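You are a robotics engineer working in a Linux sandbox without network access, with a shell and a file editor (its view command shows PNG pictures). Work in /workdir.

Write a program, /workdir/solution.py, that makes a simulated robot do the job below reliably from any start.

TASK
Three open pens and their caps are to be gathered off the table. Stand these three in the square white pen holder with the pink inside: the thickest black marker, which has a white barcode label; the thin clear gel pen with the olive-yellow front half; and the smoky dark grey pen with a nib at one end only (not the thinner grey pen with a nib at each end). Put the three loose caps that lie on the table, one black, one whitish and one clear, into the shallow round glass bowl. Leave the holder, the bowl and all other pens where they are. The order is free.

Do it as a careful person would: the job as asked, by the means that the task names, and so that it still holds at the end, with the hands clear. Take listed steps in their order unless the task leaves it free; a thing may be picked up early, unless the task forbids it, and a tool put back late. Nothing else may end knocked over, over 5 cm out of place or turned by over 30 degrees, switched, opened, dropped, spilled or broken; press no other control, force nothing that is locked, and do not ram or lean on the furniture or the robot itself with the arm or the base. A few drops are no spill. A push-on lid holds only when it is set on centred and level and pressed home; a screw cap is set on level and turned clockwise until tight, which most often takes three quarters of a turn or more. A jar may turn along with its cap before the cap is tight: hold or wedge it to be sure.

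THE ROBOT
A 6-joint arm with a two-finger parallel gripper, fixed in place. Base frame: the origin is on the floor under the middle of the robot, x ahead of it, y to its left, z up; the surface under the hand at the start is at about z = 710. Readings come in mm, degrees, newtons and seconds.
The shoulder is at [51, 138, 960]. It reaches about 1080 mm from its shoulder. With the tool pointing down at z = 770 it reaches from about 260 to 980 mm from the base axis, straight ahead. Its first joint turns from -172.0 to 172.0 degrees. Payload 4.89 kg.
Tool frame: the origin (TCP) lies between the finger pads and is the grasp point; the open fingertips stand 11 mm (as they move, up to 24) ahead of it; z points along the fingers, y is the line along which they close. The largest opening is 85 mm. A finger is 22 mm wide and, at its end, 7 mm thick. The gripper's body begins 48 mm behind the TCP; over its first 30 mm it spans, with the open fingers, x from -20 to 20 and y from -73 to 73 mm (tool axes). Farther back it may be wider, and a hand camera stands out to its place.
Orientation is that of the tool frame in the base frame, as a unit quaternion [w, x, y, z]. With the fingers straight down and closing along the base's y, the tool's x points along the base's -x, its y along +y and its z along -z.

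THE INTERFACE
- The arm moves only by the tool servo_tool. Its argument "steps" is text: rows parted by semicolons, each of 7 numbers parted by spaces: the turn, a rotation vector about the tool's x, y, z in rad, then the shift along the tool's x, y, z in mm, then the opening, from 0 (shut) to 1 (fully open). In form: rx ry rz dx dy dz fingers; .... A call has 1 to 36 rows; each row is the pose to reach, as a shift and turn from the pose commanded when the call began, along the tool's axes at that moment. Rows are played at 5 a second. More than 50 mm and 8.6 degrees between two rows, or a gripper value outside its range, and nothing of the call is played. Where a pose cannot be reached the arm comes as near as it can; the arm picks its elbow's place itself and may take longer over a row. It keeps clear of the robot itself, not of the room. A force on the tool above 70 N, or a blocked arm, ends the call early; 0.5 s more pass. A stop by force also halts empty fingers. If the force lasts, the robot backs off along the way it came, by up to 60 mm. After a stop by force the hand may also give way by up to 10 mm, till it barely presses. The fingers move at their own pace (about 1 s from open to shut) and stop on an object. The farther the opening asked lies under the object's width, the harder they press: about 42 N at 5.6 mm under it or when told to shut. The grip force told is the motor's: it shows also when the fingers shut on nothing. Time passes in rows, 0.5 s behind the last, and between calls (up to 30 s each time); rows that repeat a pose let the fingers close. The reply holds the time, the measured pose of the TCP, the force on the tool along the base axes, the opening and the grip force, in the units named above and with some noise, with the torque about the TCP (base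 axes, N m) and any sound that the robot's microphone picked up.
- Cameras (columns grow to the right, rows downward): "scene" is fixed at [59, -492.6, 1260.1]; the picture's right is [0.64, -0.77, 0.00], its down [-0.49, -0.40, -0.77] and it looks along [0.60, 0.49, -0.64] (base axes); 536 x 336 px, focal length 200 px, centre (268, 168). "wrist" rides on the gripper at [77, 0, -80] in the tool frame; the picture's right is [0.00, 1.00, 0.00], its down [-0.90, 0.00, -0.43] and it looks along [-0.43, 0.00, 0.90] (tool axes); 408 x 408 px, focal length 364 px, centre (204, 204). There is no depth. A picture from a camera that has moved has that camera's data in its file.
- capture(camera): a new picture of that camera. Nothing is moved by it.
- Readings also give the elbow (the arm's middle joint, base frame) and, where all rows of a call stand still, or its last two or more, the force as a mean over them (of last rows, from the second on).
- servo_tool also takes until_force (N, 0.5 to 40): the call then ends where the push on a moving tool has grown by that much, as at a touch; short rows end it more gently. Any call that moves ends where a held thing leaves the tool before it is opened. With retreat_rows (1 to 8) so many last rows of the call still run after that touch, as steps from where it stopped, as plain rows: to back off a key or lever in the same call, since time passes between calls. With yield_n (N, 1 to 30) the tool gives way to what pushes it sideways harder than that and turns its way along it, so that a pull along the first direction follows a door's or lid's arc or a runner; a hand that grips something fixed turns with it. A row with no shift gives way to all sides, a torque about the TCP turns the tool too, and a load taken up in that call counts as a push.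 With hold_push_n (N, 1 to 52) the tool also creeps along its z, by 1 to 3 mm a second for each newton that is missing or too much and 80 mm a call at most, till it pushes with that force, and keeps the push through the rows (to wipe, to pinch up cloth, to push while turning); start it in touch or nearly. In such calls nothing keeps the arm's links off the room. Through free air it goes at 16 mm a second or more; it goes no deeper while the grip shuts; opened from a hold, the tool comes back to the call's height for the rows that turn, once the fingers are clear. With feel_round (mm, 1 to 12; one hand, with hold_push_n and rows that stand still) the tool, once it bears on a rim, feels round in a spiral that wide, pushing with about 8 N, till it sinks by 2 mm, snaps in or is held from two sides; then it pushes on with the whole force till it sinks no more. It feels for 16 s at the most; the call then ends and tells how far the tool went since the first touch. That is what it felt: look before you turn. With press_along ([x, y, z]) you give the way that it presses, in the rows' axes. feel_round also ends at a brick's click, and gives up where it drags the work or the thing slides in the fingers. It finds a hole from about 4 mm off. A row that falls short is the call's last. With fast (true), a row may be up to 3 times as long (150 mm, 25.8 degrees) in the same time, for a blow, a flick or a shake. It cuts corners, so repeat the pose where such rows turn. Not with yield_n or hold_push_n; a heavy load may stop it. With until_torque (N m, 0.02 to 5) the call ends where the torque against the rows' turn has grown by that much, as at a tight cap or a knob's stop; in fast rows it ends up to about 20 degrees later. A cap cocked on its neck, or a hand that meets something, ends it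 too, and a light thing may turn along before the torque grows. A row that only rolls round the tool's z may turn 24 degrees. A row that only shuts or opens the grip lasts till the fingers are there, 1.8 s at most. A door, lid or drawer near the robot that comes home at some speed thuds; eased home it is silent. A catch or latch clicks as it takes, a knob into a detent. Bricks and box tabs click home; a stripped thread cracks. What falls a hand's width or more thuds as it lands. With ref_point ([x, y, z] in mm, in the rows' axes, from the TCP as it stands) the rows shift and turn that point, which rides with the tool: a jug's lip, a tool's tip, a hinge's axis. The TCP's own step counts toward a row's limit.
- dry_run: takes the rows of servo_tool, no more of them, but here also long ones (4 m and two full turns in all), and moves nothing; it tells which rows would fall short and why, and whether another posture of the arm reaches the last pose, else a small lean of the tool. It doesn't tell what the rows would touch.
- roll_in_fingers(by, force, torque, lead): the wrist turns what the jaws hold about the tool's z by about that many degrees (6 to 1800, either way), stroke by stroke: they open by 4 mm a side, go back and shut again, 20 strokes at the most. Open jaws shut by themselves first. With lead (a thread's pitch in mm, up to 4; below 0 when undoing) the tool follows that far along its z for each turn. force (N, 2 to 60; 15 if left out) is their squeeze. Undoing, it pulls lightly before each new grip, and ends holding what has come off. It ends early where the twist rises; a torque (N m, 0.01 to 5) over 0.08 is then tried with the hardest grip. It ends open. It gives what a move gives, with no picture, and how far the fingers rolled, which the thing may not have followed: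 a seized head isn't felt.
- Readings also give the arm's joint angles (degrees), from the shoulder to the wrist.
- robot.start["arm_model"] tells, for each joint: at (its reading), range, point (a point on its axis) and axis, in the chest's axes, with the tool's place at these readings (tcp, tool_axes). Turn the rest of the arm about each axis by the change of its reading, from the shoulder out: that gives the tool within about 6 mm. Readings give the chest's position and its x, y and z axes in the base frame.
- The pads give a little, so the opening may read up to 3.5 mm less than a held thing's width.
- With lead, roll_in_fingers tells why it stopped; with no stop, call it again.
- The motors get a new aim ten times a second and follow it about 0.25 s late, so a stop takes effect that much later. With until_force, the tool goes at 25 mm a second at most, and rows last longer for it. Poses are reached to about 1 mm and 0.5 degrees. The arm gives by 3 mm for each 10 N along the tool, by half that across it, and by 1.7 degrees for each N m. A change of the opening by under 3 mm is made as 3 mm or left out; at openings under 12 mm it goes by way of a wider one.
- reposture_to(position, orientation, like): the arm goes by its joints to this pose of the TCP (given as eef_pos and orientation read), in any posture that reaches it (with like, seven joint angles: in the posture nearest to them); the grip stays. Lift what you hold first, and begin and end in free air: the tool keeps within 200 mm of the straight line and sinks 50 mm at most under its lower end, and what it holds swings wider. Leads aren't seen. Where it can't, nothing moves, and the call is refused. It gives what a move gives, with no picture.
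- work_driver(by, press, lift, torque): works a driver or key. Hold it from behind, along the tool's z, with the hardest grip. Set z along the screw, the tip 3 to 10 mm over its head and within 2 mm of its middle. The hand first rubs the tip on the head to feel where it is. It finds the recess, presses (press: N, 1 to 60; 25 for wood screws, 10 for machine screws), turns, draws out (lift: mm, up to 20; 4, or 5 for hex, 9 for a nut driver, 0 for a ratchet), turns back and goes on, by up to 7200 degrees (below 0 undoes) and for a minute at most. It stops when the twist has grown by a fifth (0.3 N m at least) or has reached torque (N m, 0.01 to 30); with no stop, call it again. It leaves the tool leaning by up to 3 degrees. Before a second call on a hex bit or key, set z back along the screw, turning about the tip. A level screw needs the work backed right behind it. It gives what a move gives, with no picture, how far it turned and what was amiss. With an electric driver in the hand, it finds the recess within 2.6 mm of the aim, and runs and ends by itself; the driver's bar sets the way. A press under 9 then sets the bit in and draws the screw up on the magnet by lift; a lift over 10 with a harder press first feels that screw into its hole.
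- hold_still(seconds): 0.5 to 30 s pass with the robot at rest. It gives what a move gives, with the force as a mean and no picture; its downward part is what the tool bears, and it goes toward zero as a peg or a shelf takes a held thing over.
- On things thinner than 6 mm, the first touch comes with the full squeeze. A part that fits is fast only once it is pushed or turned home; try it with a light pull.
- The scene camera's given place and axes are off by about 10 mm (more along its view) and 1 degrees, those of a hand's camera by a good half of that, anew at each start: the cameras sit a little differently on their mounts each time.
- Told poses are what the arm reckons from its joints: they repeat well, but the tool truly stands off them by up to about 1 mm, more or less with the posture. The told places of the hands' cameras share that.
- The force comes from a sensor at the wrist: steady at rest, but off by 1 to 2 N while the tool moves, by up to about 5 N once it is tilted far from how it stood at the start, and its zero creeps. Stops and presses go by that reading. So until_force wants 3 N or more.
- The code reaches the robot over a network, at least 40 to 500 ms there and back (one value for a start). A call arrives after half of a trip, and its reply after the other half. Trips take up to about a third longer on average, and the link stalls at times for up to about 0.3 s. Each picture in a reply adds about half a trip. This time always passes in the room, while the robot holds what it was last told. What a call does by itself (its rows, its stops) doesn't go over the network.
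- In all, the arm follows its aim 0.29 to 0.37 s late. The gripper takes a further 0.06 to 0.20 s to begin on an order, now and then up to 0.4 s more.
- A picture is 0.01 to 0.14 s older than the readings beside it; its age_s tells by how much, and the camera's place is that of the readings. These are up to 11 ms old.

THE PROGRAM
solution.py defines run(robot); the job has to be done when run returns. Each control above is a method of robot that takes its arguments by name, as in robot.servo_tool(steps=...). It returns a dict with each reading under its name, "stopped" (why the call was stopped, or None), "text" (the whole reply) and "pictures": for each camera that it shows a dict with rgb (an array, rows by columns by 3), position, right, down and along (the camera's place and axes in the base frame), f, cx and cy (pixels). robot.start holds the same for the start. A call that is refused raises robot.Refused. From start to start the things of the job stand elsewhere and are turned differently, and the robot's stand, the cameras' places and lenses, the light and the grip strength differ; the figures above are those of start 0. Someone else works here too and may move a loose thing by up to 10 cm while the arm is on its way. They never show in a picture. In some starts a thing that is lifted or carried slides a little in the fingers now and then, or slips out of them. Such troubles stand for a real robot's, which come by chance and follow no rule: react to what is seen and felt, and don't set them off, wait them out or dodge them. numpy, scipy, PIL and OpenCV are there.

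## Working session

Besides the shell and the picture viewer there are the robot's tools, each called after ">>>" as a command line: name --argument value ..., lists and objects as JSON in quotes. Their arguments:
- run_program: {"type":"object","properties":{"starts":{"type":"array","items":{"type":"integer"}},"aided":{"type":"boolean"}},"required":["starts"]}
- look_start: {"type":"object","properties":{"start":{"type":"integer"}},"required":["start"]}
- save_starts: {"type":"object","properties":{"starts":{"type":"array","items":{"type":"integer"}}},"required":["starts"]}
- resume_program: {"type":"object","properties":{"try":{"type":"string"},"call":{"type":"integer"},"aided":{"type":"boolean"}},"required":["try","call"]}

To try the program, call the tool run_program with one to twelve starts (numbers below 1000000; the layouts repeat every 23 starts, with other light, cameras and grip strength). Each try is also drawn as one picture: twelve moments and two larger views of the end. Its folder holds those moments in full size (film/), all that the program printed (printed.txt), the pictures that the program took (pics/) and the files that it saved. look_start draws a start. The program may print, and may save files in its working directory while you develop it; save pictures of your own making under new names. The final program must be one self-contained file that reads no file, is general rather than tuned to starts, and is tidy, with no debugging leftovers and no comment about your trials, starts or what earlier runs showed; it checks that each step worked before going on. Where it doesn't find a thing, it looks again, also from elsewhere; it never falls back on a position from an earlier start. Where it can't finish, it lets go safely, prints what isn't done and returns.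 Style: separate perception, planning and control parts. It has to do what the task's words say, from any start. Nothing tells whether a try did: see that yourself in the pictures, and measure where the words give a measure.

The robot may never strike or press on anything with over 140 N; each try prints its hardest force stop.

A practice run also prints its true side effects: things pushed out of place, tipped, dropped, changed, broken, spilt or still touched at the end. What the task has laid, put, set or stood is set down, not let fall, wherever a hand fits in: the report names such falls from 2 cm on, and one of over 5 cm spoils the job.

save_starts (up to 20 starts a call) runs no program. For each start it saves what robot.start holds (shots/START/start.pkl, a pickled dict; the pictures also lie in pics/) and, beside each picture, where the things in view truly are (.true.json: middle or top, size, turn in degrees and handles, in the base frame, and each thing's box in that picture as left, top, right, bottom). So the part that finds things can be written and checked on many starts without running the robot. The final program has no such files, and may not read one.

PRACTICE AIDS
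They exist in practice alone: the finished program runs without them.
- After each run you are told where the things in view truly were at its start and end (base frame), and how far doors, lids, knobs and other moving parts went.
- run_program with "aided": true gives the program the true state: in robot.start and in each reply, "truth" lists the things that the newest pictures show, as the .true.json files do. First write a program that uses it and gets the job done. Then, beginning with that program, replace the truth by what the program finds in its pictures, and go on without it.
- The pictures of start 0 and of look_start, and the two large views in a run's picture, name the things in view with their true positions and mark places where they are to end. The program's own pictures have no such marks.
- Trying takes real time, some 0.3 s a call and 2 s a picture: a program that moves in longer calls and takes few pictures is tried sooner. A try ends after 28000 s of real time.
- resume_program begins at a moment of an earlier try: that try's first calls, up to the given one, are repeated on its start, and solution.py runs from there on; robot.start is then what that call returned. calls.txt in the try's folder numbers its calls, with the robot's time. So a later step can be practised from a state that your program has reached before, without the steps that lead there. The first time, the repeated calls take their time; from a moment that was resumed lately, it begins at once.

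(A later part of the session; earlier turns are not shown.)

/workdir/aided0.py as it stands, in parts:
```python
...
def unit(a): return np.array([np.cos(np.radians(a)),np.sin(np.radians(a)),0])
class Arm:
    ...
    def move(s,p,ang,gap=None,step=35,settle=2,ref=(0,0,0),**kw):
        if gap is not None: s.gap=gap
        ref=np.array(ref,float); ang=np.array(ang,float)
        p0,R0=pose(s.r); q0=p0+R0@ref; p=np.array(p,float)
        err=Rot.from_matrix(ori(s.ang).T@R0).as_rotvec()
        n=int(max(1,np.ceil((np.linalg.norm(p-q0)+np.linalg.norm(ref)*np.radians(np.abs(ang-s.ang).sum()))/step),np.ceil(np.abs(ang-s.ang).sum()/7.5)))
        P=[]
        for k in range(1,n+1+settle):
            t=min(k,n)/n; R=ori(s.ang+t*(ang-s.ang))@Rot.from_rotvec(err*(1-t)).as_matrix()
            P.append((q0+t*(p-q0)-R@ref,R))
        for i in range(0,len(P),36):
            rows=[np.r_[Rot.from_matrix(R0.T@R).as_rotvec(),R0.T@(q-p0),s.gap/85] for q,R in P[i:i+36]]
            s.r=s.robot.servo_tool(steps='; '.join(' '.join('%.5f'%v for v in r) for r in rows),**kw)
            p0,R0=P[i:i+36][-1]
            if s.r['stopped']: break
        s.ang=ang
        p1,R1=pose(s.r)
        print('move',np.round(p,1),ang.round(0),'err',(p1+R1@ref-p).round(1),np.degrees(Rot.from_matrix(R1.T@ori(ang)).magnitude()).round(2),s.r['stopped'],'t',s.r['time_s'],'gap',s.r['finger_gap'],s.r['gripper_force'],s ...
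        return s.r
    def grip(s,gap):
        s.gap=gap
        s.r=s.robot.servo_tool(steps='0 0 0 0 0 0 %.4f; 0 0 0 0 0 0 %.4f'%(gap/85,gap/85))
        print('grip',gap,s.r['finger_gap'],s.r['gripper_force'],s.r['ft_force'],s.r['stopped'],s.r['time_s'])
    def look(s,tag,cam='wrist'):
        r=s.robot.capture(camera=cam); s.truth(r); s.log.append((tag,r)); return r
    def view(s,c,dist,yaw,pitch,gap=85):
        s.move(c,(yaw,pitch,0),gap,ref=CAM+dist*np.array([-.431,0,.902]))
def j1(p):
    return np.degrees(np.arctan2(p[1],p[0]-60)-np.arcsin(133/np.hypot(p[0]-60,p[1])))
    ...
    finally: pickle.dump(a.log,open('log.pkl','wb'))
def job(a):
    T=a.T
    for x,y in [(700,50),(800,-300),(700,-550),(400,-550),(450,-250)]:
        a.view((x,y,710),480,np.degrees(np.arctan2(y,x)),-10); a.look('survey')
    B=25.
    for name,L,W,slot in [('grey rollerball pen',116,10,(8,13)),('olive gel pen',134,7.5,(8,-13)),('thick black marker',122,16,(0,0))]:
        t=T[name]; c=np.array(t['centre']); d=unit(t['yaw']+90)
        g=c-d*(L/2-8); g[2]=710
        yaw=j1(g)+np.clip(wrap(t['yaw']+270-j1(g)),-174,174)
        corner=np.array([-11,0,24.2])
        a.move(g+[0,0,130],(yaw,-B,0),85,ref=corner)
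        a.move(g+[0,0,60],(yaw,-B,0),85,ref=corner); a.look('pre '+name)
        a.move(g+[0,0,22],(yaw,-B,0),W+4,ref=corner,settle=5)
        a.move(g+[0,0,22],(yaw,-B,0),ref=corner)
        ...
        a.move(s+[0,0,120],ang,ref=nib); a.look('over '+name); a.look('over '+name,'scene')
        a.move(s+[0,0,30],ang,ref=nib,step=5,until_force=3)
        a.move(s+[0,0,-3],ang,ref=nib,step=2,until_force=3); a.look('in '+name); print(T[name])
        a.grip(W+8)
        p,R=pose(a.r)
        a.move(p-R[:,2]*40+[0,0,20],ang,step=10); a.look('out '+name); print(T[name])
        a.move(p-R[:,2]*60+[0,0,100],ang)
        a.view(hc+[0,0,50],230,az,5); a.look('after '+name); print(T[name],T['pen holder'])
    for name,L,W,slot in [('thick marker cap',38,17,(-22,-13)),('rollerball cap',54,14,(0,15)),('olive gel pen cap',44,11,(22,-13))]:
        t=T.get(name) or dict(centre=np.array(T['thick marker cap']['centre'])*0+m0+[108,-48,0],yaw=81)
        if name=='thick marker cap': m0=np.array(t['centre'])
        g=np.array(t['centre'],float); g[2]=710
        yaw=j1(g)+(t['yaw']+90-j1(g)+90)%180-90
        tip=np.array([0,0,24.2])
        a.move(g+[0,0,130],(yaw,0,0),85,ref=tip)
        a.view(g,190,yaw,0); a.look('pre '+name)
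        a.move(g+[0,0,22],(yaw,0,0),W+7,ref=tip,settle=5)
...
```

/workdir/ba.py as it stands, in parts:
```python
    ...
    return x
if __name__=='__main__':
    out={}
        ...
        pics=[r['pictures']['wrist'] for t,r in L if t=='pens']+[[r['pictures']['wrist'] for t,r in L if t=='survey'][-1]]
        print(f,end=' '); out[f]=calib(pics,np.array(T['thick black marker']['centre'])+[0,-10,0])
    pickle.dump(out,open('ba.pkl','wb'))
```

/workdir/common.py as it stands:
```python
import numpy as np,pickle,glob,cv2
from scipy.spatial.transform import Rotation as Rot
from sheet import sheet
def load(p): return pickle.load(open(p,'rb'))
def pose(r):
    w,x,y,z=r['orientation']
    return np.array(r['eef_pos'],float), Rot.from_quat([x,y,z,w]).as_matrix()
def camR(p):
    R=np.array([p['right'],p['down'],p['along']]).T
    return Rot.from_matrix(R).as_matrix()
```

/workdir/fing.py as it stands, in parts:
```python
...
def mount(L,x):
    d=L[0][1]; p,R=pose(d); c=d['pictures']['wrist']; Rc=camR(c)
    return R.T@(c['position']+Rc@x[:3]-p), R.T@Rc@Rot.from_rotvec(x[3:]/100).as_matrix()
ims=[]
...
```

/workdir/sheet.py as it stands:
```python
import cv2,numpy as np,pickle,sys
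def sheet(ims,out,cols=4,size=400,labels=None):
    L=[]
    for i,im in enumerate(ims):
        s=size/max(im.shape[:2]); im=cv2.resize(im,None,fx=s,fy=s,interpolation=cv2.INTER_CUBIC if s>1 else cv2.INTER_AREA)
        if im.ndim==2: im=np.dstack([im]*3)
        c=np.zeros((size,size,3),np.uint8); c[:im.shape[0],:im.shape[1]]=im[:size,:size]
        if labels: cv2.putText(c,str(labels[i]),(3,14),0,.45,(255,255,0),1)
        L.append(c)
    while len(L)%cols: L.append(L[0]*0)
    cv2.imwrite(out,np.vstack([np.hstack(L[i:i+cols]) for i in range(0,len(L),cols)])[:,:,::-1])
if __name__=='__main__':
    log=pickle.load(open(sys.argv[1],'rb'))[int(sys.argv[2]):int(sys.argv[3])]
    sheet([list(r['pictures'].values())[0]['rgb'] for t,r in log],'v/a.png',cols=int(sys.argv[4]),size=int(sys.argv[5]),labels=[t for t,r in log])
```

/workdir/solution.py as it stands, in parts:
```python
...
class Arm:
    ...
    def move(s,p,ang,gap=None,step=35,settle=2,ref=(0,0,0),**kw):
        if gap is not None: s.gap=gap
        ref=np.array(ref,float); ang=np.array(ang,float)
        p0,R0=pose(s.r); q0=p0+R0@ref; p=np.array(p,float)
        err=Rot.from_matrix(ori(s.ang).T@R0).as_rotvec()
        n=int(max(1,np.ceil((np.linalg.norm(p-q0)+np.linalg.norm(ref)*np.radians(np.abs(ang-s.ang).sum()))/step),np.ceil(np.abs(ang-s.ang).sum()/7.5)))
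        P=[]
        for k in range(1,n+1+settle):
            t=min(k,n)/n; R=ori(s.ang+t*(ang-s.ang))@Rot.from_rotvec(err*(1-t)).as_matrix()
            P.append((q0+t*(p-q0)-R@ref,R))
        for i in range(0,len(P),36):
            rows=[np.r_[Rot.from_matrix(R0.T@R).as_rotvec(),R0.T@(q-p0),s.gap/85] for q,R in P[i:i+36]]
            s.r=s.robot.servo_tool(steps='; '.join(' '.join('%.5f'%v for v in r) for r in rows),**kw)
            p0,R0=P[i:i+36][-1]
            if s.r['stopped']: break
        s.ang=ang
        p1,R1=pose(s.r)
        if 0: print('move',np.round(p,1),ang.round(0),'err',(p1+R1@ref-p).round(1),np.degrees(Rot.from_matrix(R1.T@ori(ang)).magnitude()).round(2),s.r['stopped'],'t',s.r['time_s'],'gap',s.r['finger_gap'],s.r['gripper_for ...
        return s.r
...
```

View /workdir/v/a.png

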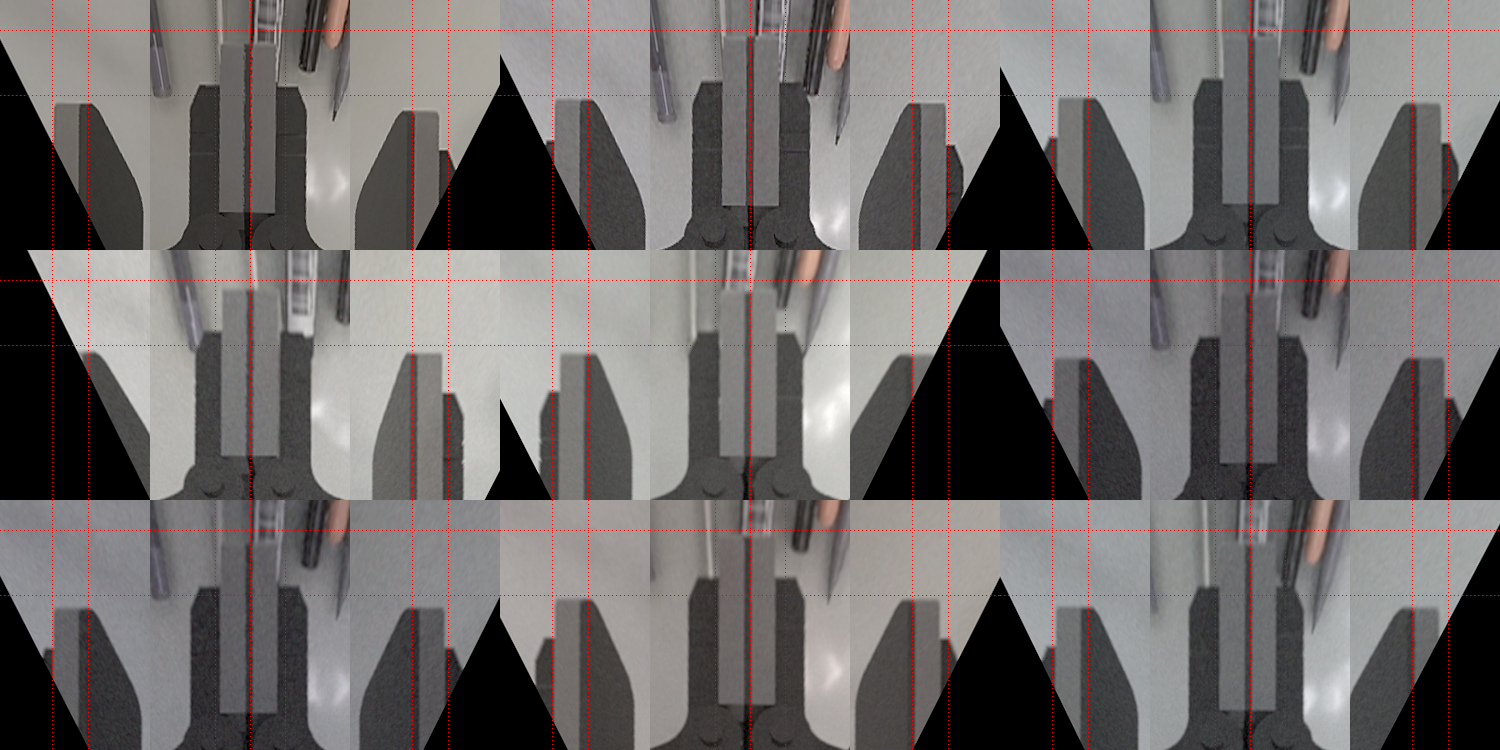

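```bash
cd /workdir; cat > patches.py <<'EOF'
from common import *
ba=load('ba.pkl')
def cam(p,x):
    R=camR(p); return p['position']+R@x[:3],R@Rot.from_rotvec(x[3:]/100).as_matrix()
def patch(p,x,t,L,W,res=.4):
    C,R=cam(p,x); a=np.radians(t['yaw']+90); d=np.array([np.cos(a),np.sin(a),0]); n=np.array([-d[1],d[0],0])
    S,U=np.meshgrid(np.arange(-L/2,L/2,res),np.arange(-W/2,W/2,res),indexing='ij')
    q=(np.array(t['centre'])+S[...,None]*d+U[...,None]*n-C)@R
    return cv2.remap(p['rgb'],(364*q[...,0]/q[...,2]+203.5).astype('f4'),(364*q[...,1]/q[...,2]+203.5).astype('f4'),cv2.INTER_CUBIC)
if __name__=='__main__':
  rows=[[],[],[],[]]
  for f,x in list(ba.items())[::1]:
    L=load(f); T={t['name']:t for _,r in L for t in r['truth']}
    P=lambda tag,i=0:[r['pictures']['wrist'] for t,r in L if t==tag][i]
    pens=['thick black marker','olive gel pen','grey rollerball pen']
    rows[0]+=[patch(P('pens',3),x,T[n],150,30) for n in pens]
    rows[1]+=[patch(P('survey',5),x,T[n],150,30) for n in pens]
    caps=[('thick marker cap','caps'),('rollerball cap','caps'),('olive gel pen cap','cap')]
    rows[2]+=[patch(P(g),x,T[n],70,30) for n,g in caps]
    rows[3]+=[patch(P('survey',2),x,T[n],70,30) for n,g in caps]
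  cv2.imwrite('v/a.png',np.vstack([np.hstack(r) for r in rows])[...,::-1])
EOF
python3 patches.py
```

```text
(no output)
```

View /workdir/v/a.png

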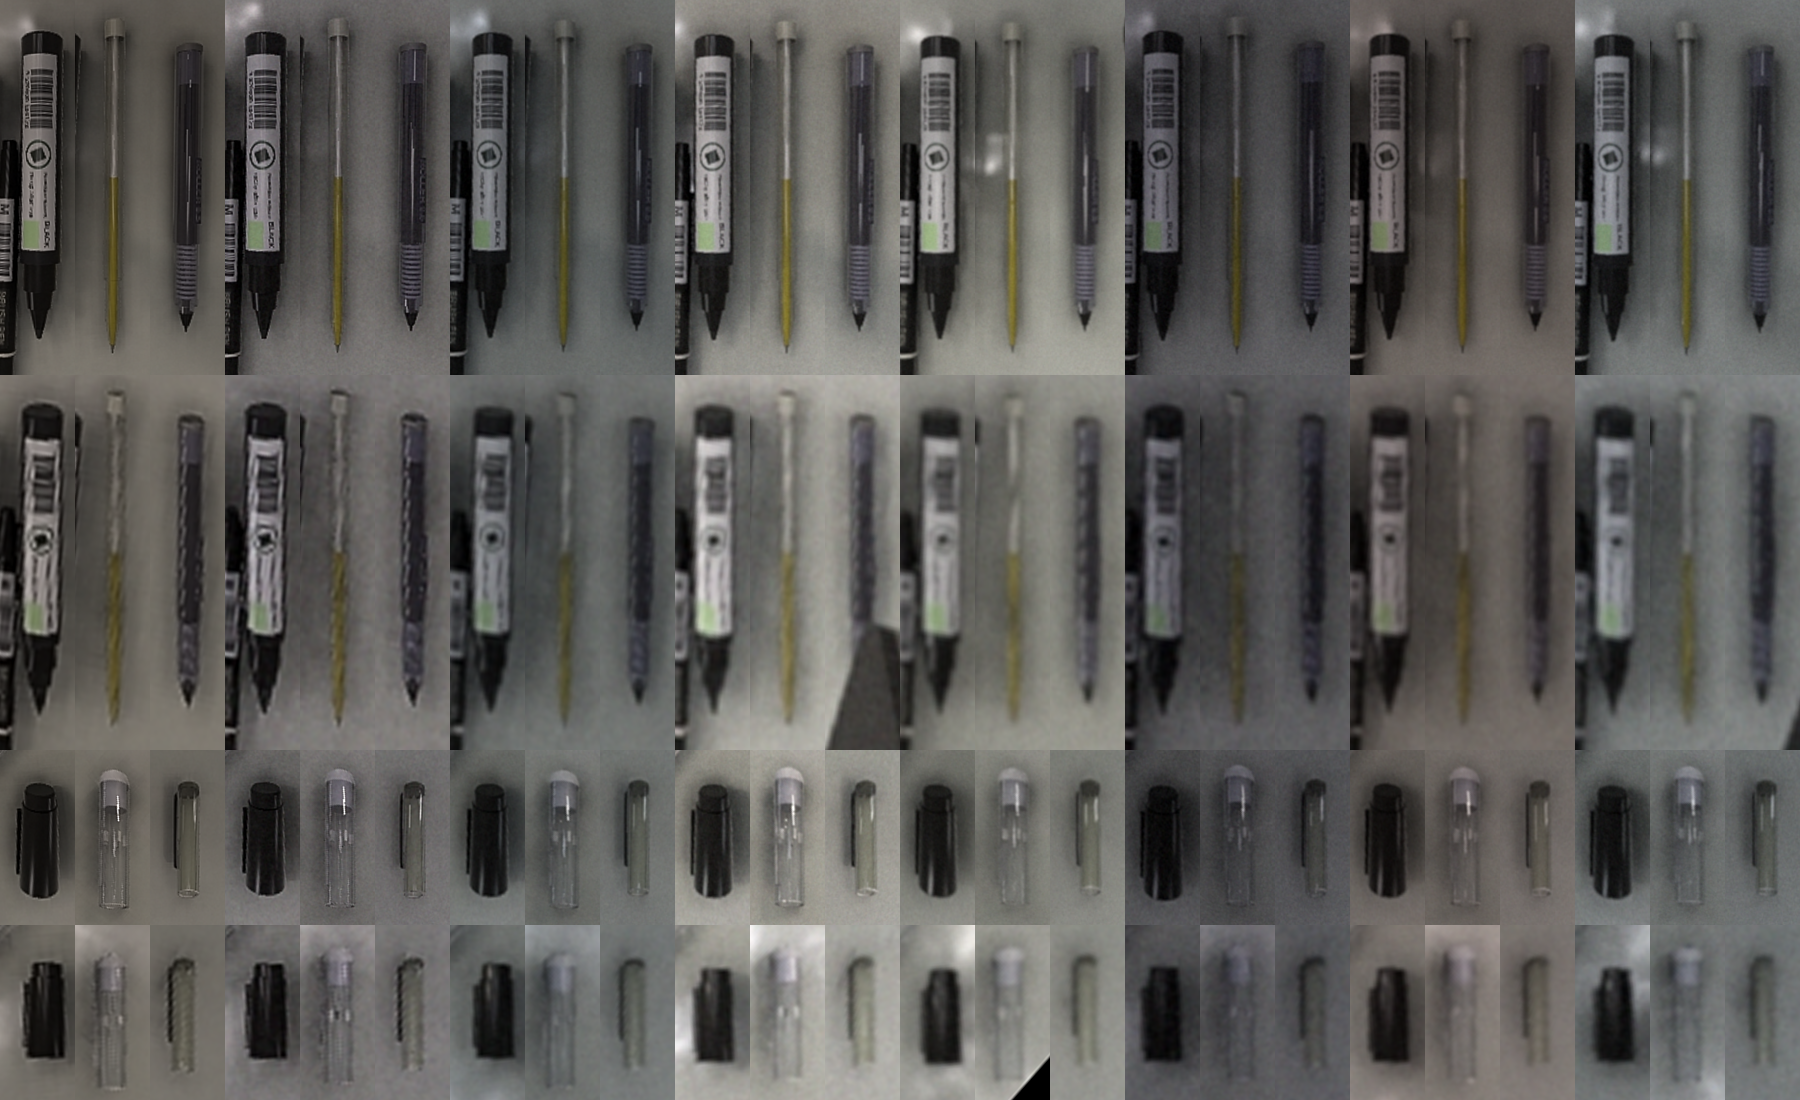

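```bash
cd /workdir; python3 - <<'EOF'
s=open('aided0.py').read()
s=s[:s.index('def job(a):')].replace("        print('move'","        if 0: print('move'").replace("        print('grip'","        if 0: print('grip'")
s+='''
def survey(a):
    for x,y in [(620,120),(850,-80),(750,-430),(450,-620),(380,-330),(520,-150)]:
        a.view((x,y,710),480,np.degrees(np.arctan2(y,x)),-10); a.look('survey')
def job(a):
    T=a.T; rb=a.robot
    rng=np.random.default_rng(int(abs(rb.start['eef_pos'][0]*100+rb.start['eef_pos'][1]*1000)))
    a.log.append(('start',rb.start))
    m=np.array(T['thick black marker']['centre'])
    c=m+[0,10,-8]
    for y,p in ((-10,0),(70,10),(-100,-10)): a.view(c,230,y,p); a.look('pens')
    a.view(c,200,-183,-25); a.look('pens')
    a.view(m+[60,-320,0],350,-20,0); a.look('x')
    tip=np.array([0,0,24.2])
    H=np.array(T['pen holder']['centre']); Bw=np.array(T['frosted glass bowl']['centre'])
    used=[(m+[20,-40,0],140),(m+[-20,-180,0],150),(H,130),(Bw,140),(m+[273,290,0],270),(m+[-62,337,0],130),(m+[300,-100,0],100),(m+[0,-290,0],80),(m+[118,-339,0],70)]
    items=[('thick black marker',122,16,-50,3),('grey rollerball pen',116,10,0,1),('olive gel pen',134,8,0,1),('thick marker cap',38,17,0,1),('rollerball cap',54,14,0,1),('olive gel pen cap',44,11,0,1)]
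    for name,L,W,off,hz in items:
        t=T[name]; g=np.array(t['centre'],float)+unit(t['yaw']+90)*off; g[2]=710
        yaw=j1(g)+(t['yaw']+90-j1(g)+90)%180-90
        a.move(g+[0,0,130],(yaw,0,0),W+(4 if off else 8),ref=tip)
        a.move(g+[0,0,22],(yaw,0,0),ref=tip)
        a.move(g+[0,0,hz+.5],(yaw,0,0),ref=tip,step=4)
        a.grip(0)
        a.move(g+[0,0,130],(yaw,0,0),ref=tip)
        for k in range(3000):
            q=m+[rng.uniform(-240,260),rng.uniform(-560,230),0]; q[2]=710
            if 380<np.hypot(q[0],q[1])<900 and all(np.hypot(*(q-u)[:2])>r*(1-k/4000) for u,r in used): break
        used.append((q,110))
        ang=(j1(q)+rng.uniform(-150,150),rng.uniform(-30,0) if off else rng.uniform(-25,25),rng.choice([-1,1])*rng.uniform(25,50))
        a.move(q+[0,0,130],(ang[0],0,0),ref=tip)
        a.move(q+[0,0,rng.uniform(55,90)],ang,ref=tip)
        a.grip(40)
        a.move(q+[0,0,130],(ang[0],0,0),ref=tip)
        a.view(q,300,j1(q)+10,0); a.look('dropped '+name)
    survey(a)
    for name,*_ in items:
        q=np.array(T[name]['centre'],float)
        if q[2]<700: continue
        a.view(q,210,j1(q)+rng.uniform(-100,100),rng.uniform(-25,0)); a.look('close '+name)
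    a.move((500,-200,1050),(0,0,0),85)
'''
open('solution.py','w').write(s); open('scatter.py','w').write(s)
EOF
```

```text
(no output)
```

>>> run_program --starts '[3,6,12,17,22]' --aided true

```text
start 3: the program ran to its end; ended at 250 s after 101 calls; force stops 0; side effects: big marker/cap was dropped, not set down; rollerball/cap was dropped, not set down; olive pen/cap was dropped, not set down; thick marker cap was let fall 7 cm into its place; rollerball cap was let fall 7 cm into its place; olive gel pen cap was let fall 7 cm into its place; picture: runs/006_start3/film.png
truly, at the start (base frame, mm): thick black marker middle [632.0, -97.0, 718.0], turned -97.0 degrees; pen holder middle [938.0, -65.0, 761.0], turned -161.0 degrees; frosted glass bowl middle [462.0, -636.0, 730.0], turned 23.0 degrees; grey rollerball pen middle [634.0, -35.0, 715.0], turned -92.0 degrees; olive gel pen middle [633.0, -71.0, 714.0], turned -94.0 degrees; long double marker cap middle [602.0, -117.0, 716.0], turned 81.0 degrees; broad pen nib middle [576.0, -134.0, 714.0], turned to 0.0 degrees (shut 0.0, open 2.0); peach gel pen middle [646.0, -135.0, 715.0], turned -99.0 degrees; black brush pen middle [673.0, -116.0, 715.0], turned -98.0 degrees; grey twin-tip pen middle [637.0, -144.0, 714.0], turned -100.0 degrees; black double marker middle [667.0, -128.0, 715.0], turned -99.0 degrees; black sign pen middle [657.0, -161.0, 715.0], turned -99.0 degrees; frosted gel pen middle [600.0, -219.0, 714.0], turned -97.0 degrees
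truly, at the end (base frame, mm): thick black marker middle [579.0, -592.0, 719.0], turned -10.0 degrees; pen holder middle [938.0, -65.0, 761.0], turned -161.0 degrees; thick marker cap middle [642.0, 168.0, 717.0], turned 173.0 degrees; frosted glass bowl middle [462.0, -636.0, 730.0], turned 23.0 degrees; grey rollerball pen middle [834.0, -322.0, 715.0], turned 99.0 degrees; rollerball cap middle [510.0, -159.0, 715.0], turned -42.0 degrees; olive gel pen middle [794.0, -89.0, 714.0], turned 27.0 degrees; short grey twin marker cap middle [560.0, -276.0, 721.0], turned 92.0 degrees; white gel pen middle [586.0, -244.0, 714.0], turned -90.0 degrees; short red twin marker cap middle [558.0, -270.0, 714.0], turned 92.0 degrees; frosted gel pen middle [600.0, -219.0, 714.0], turned -97.0 degrees; broad pen nib middle [576.0, -134.0, 714.0], turned to 0.0 degrees (shut 0.0, open 2.0); blue gel pen middle [590.0, -286.0, 719.0], turned -89.0 degrees; short fine liner cap middle [556.0, -299.0, 714.0], turned 90.0 degrees; red gel pen middle [593.0, -280.0, 714.0], turned -88.0 degrees; black charcoal pencil middle [608.0, -259.0, 714.0], turned -88.0 degrees
truly, parts that move: broad pen nib turns from 0 (shut) to 2 (open) degrees: 0 at the start, 0 to 0 on the way, 0 at the end; pen button slides from 0 (shut) to 5 (open) mm: -0 at the start, -0 to -0 on the way, -0 at the end; album cover turns from 0 (shut) to 178 (open) degrees: -0 at the start, -0 to -0 on the way, -0 at the end

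start 6: the program ran to its end; ended at 240 s after 101 calls; force stops 0; side effects: big marker/cap was dropped, not set down; rollerball/cap was dropped, not set down; olive pen/cap was dropped, not set down; thick marker cap was let fall 6 cm into its place; rollerball cap was let fall 9 cm into its place; olive gel pen cap was let fall 9 cm into its place; picture: runs/006_start6/film.png
truly, at the start (base frame, mm): thick black marker middle [582.0, -97.0, 718.0], turned -97.0 degrees; pen holder middle [931.0, -61.0, 761.0], turned 137.0 degrees; thick marker cap middle [592.0, -388.0, 717.0], turned -125.0 degrees; frosted glass bowl middle [275.0, -411.0, 730.0], turned -90.0 degrees; grey rollerball pen middle [584.0, -35.0, 715.0], turned -92.0 degrees; rollerball cap middle [554.0, -392.0, 715.0], turned 12.0 degrees; olive gel pen middle [583.0, -71.0, 714.0], turned -94.0 degrees; sponge middle [520.0, 240.0, 726.0]; dried-out brown marker middle [637.0, 296.0, 717.0], turned -90.0 degrees; album cover middle [855.0, 192.0, 748.0], turned to -0.0 degrees (shut 0.0, open 178.0); photo album middle [855.0, 194.0, 734.0], turned -91.0 degrees
truly, at the end (base frame, mm): thick black marker middle [389.0, -89.0, 719.0], turned 166.0 degrees; pen holder middle [931.0, -61.0, 761.0], turned 137.0 degrees; thick marker cap middle [395.0, -613.0, 717.0], turned 40.0 degrees; frosted glass bowl middle [275.0, -411.0, 730.0], turned -90.0 degrees; grey rollerball pen middle [728.0, -347.0, 715.0], turned -60.0 degrees; rollerball cap middle [443.0, -370.0, 715.0], turned 78.0 degrees; olive gel pen middle [584.0, -620.0, 714.0], turned 101.0 degrees; short grey twin marker cap middle [510.0, -277.0, 721.0], turned 92.0 degrees; frosted gel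 pen middle [550.0, -220.0, 714.0], turned -97.0 degrees; white gel pen middle [536.0, -244.0, 714.0], turned -90.0 degrees; broad pen nib middle [526.0, -134.0, 714.0], turned to 0.0 degrees (shut 0.0, open 2.0); short red twin marker cap middle [508.0, -270.0, 714.0], turned 92.0 degrees; blue gel pen middle [540.0, -286.0, 719.0], turned -89.0 degrees; grey twin marker middle [574.0, -274.0, 721.0], turned -88.0 degrees; black charcoal pencil middle [558.0, -259.0, 714.0], turned -88.0 degrees; red gel pen middle [542.0, -280.0, 714.0], turned -88.0 degrees
truly, parts that move: album cover turns from 0 (shut) to 178 (open) degrees: -0 at the start, -0 to -0 on the way, -0 at the end; broad pen nib turns from 0 (shut) to 2 (open) degrees: 0 at the start, 0 to 0 on the way, 0 at the end; left table drawer slides from 0 (shut) to 280 (open) mm: -0 at the start, -0 to -0 on the way, -0 at the end

start 12: the program ran to its end; ended at 277 s after 102 calls; force stops 0; side effects: big marker/cap was dropped, not set down; rollerball/cap was dropped, not set down; olive pen/cap was dropped, not set down; thick marker cap was let fall 7 cm into its place; rollerball cap was let fall 6 cm into its place; olive gel pen cap was let fall 5 cm into its place; picture: runs/006_start12/film.png
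truly, at the start (base frame, mm): thick black marker middle [632.0, -97.0, 718.0], turned -97.0 degrees; pen holder middle [794.0, -91.0, 761.0], turned 75.0 degrees; thick marker cap middle [642.0, -388.0, 717.0], turned -125.0 degrees; frosted glass bowl middle [327.0, -299.0, 730.0], turned -166.0 degrees; grey rollerball pen middle [634.0, -35.0, 715.0], turned -92.0 degrees; rollerball cap middle [604.0, -392.0, 715.0], turned 12.0 degrees; olive gel pen middle [633.0, -71.0, 714.0], turned -94.0 degrees; olive gel pen cap middle [750.0, -436.0, 714.0], turned 81.0 degrees; sponge middle [570.0, 240.0, 726.0]; dried-out brown marker middle [687.0, 296.0, 717.0], turned -90.0 degrees; long double marker cap middle [602.0, -117.0, 716.0], turned 81.0 degrees; black brush pen middle [673.0, -116.0, 715.0], turned -98.0 degrees; black double marker middle [667.0, -128.0, 715.0], turned -99.0 degrees; peach gel pen middle [646.0, -135.0, 715.0], turned -99.0 degrees; grey twin-tip pen middle [637.0, -145.0, 714.0], turned -100.0 degrees; black sign pen middle [657.0, -162.0, 715.0], turned -99.0 degrees
truly, at the end (base frame, mm): pen holder middle [794.0, -91.0, 761.0], turned 75.0 degrees; thick marker cap middle [623.0, 43.0, 718.0], turned 177.0 degrees; frosted glass bowl middle [327.0, -299.0, 730.0], turned -166.0 degrees; grey rollerball pen middle [706.0, -485.0, 715.0], turned -65.0 degrees; rollerball cap middle [542.0, -198.0, 716.0], turned -66.0 degrees; olive gel pen middle [389.0, -456.0, 714.0], turned -93.0 degrees; short grey twin marker cap middle [560.0, -277.0, 721.0], turned 92.0 degrees; white gel pen middle [586.0, -244.0, 714.0], turned -90.0 degrees; short red twin marker cap middle [558.0, -270.0, 714.0], turned 92.0 degrees; frosted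 gel pen middle [600.0, -220.0, 714.0], turned -97.0 degrees; broad pen nib middle [576.0, -134.0, 714.0], turned to 0.0 degrees (shut 0.0, open 2.0); blue gel pen middle [590.0, -286.0, 719.0], turned -89.0 degrees; short fine liner cap middle [556.0, -299.0, 714.0], turned 90.0 degrees; red gel pen middle [592.0, -280.0, 714.0], turned -88.0 degrees; black charcoal pencil middle [608.0, -259.0, 714.0], turned -88.0 degrees; grey twin marker middle [624.0, -274.0, 721.0], turned -88.0 degrees
truly, parts that move: broad pen nib turns from 0 (shut) to 2 (open) degrees: 0 at the start, 0 to 0 on the way, 0 at the end

start 17: the program ran to its end; ended at 229 s after 101 calls; force stops 0; side effects: big marker/cap was dropped, not set down; rollerball/cap was dropped, not set down; olive pen/cap was dropped, not set down; thick marker cap was let fall 8 cm into its place; rollerball cap was let fall 6 cm into its place; olive gel pen cap was let fall 8 cm into its place; picture: runs/006_start17/film.png
truly, at the start (base frame, mm): thick black marker middle [682.0, -97.0, 718.0], turned -97.0 degrees; pen holder middle [867.0, -39.0, 761.0], turned -170.0 degrees; thick marker cap middle [692.0, -388.0, 717.0], turned -125.0 degrees; frosted glass bowl middle [344.0, -557.0, 730.0], turned -139.0 degrees; grey rollerball pen middle [684.0, -35.0, 715.0], turned -92.0 degrees; rollerball cap middle [654.0, -392.0, 715.0], turned 12.0 degrees; olive gel pen middle [683.0, -71.0, 714.0], turned -94.0 degrees; olive gel pen cap middle [800.0, -436.0, 714.0], turned 81.0 degrees; short grey twin marker cap middle [610.0, -277.0, 721.0], turned 92.0 degrees; short red twin marker cap middle [608.0, -270.0, 714.0], turned 92.0 degrees; white gel pen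 middle [636.0, -244.0, 714.0], turned -90.0 degrees; short fine liner cap middle [606.0, -299.0, 714.0], turned 90.0 degrees; broad pen nib middle [626.0, -134.0, 714.0], turned to 0.0 degrees (shut 0.0, open 2.0); blue gel pen middle [640.0, -286.0, 719.0], turned -89.0 degrees; frosted gel pen middle [650.0, -220.0, 714.0], turned -97.0 degrees; short black twin marker cap middle [608.0, -319.0, 714.0], turned 90.0 degrees
truly, at the end (base frame, mm): thick black marker middle [640.0, -563.0, 719.0], turned -35.0 degrees; pen holder middle [867.0, -39.0, 761.0], turned -170.0 degrees; thick marker cap middle [530.0, -381.0, 717.0], turned -19.0 degrees; frosted glass bowl middle [344.0, -557.0, 730.0], turned -139.0 degrees; grey rollerball pen middle [797.0, -277.0, 715.0], turned -2.0 degrees; rollerball cap middle [475.0, -113.0, 715.0], turned -113.0 degrees; olive gel pen middle [526.0, -598.0, 714.0], turned -62.0 degrees; olive gel pen cap middle [589.0, -433.0, 714.0], turned -5.0 degrees; short grey twin marker cap middle [610.0, -277.0, 721.0], turned 92.0 degrees; short red twin marker cap middle [608.0, -270.0, 714.0], turned 92.0 degrees; white gel pen middle [636.0, -244.0, 714.0], turned -90.0 degrees; broad pen nib middle [626.0, -134.0, 714.0], turned to 0.0 degrees (shut 0.0, open 2.0); frosted gel pen middle [650.0, -220.0, 714.0], turned -97.0 degrees; blue gel pen middle [640.0, -286.0, 719.0], turned -89.0 degrees; short fine liner cap middle [606.0, -299.0, 714.0], turned 90.0 degrees; red gel pen middle [642.0, -280.0, 714.0], turned -88.0 degrees
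truly, parts that move: broad pen nib turns from 0 (shut) to 2 (open) degrees: 0 at the start, 0 to 0 on the way, 0 at the end; right table drawer slides from 0 (shut) to 280 (open) mm: 0 at the start, 0 to 0 on the way, 0 at the end; left table drawer slides from 0 (shut) to 280 (open) mm: -0 at the start, -0 to -0 on the way, -0 at the end

start 22: the program ran to its end; ended at 251 s after 101 calls; force stops 0; side effects: big marker/cap was dropped, not set down; rollerball/cap was dropped, not set down; thick marker cap was let fall 9 cm into its place; rollerball cap was let fall 8 cm into its place; picture: runs/006_start22/film.png
truly, at the start (base frame, mm): thick black marker middle [632.0, -147.0, 718.0], turned -97.0 degrees; pen holder middle [805.0, -184.0, 761.0], turned 60.0 degrees; thick marker cap middle [642.0, -438.0, 717.0], turned -125.0 degrees; frosted glass bowl middle [330.0, -561.0, 730.0], turned 118.0 degrees; grey rollerball pen middle [634.0, -85.0, 715.0], turned -92.0 degrees; rollerball cap middle [604.0, -442.0, 715.0], turned 12.0 degrees; olive gel pen middle [633.0, -121.0, 714.0], turned -94.0 degrees; olive gel pen cap middle [750.0, -486.0, 714.0], turned 81.0 degrees; short grey twin marker cap middle [560.0, -327.0, 721.0], turned 92.0 degrees; short red twin marker cap middle [558.0, -320.0, 714.0], turned 92.0 degrees; short fine liner cap middle [556.0, -349.0, 714.0], turned 90.0 degrees; short black twin marker cap middle [558.0, -369.0, 714.0], turned 90.0 degrees; white gel pen middle [586.0, -294.0, 714.0], turned -90.0 degrees; blue gel pen middle [590.0, -336.0, 719.0], turned -89.0 degrees; red gel pen middle [592.0, -330.0, 714.0], turned -88.0 degrees; frosted gel pen middle [600.0, -270.0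, 714.0], turned -97.0 degrees
truly, at the end (base frame, mm): thick black marker middle [413.0, -207.0, 719.0], turned 107.0 degrees; pen holder middle [805.0, -184.0, 761.0], turned 60.0 degrees; frosted glass bowl middle [330.0, -561.0, 730.0], turned 118.0 degrees; grey rollerball pen middle [692.0, 6.0, 715.0], turned -79.0 degrees; olive gel pen middle [455.0, -371.0, 714.0], turned 118.0 degrees; olive gel pen cap middle [697.0, -406.0, 714.0], turned 52.0 degrees; broad pen nib middle [576.0, -184.0, 714.0], turned to 0.0 degrees (shut 0.0, open 2.0); long double marker cap middle [602.0, -165.0, 716.0], turned 81.0 degrees; frosted gel pen middle [600.0, -270.0, 714.0], turned -97.0 degrees; white gel pen middle [586.0, -294.0, 714.0], turned -90.0 degrees; short grey twin marker cap middle [560.0, -327.0, 721.0], turned 92.0 degrees; grey twin-tip pen middle [637.0, -195.0, 714.0], turned -100.0 degrees; short red twin marker cap middle [558.0, -320.0, 714.0], turned 92.0 degrees; peach gel pen middle [646.0, -185.0, 715.0], turned -99.0 degrees; black sign pen middle [657.0, -212.0, 715.0], turned -99.0 degrees; blue gel pen middle [590.0, -336.0, 719.0], turned -89.0 degrees
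truly, parts that move: broad pen nib turns from 0 (shut) to 2 (open) degrees: 0 at the start, 0 to 0 on the way, 0 at the end; album cover turns from 0 (shut) to 178 (open) degrees: -0 at the start, -0 to -0 on the way, -0 at the end
```

```bash
cd /workdir; python3 - <<'EOF'
from common import *
ims=[];lab=[]
for f in sorted(glob.glob('runs/006*/log.pkl')):
    L=load(f)
    cl={t[6:]:r for t,r in L if t.startswith('close')}
    for n in ['thick black marker','grey rollerball pen','olive gel pen','thick marker cap','rollerball cap','olive gel pen cap']:
        if n in cl:
            im=cl[n]['pictures']['wrist']['rgb']; im=im[74:334,74:334] if 'cap' not in n else im[124:284,124:284]
        else: im=np.zeros((10,10,3),'u1')
        ims.append(im); lab.append(f[9:16])
    T={t['name']:t for _,r in L for t in r['truth']}
    print(f,[(n[:9],T[n]['centre'],T[n]['tilt']) for n in ['thick black marker','thick marker cap','rollerball cap','olive gel pen cap']])
sheet(ims,'v/a.png',6,250,lab)
EOF
```

```text
runs/006_start12/log.pkl [('thick bla', [440.0, -614.0, 719.0], 90), ('thick mar', [623.0, 43.0, 718.0], 91), ('rollerbal', [542.0, -198.0, 716.0], 90), ('olive gel', [591.0, -642.0, 714.0], 90)]
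runs/006_start17/log.pkl [('thick bla', [640.0, -563.0, 719.0], 90), ('thick mar', [530.0, -381.0, 717.0], 91), ('rollerbal', [475.0, -113.0, 715.0], 90), ('olive gel', [589.0, -433.0, 714.0], 90)]
runs/006_start22/log.pkl [('thick bla', [413.0, -207.0, 719.0], 90), ('thick mar', [481.0, 190.0, 718.0], 91), ('rollerbal', [481.0, -644.0, 716.0], 90), ('olive gel', [697.0, -406.0, 714.0], 90)]
runs/006_start3/log.pkl [('thick bla', [579.0, -592.0, 719.0], 90), ('thick mar', [642.0, 168.0, 717.0], 91), ('rollerbal', [510.0, -159.0, 715.0], 90), ('olive gel', [415.0, 41.0, 715.0], 90)]
runs/006_start6/log.pkl [('thick bla', [389.0, -89.0, 719.0], 90), ('thick mar', [395.0, -613.0, 717.0], 91), ('rollerbal', [443.0, -370.0, 715.0], 90), ('olive gel', [381.0, -242.0, 714.0], 90)]
```

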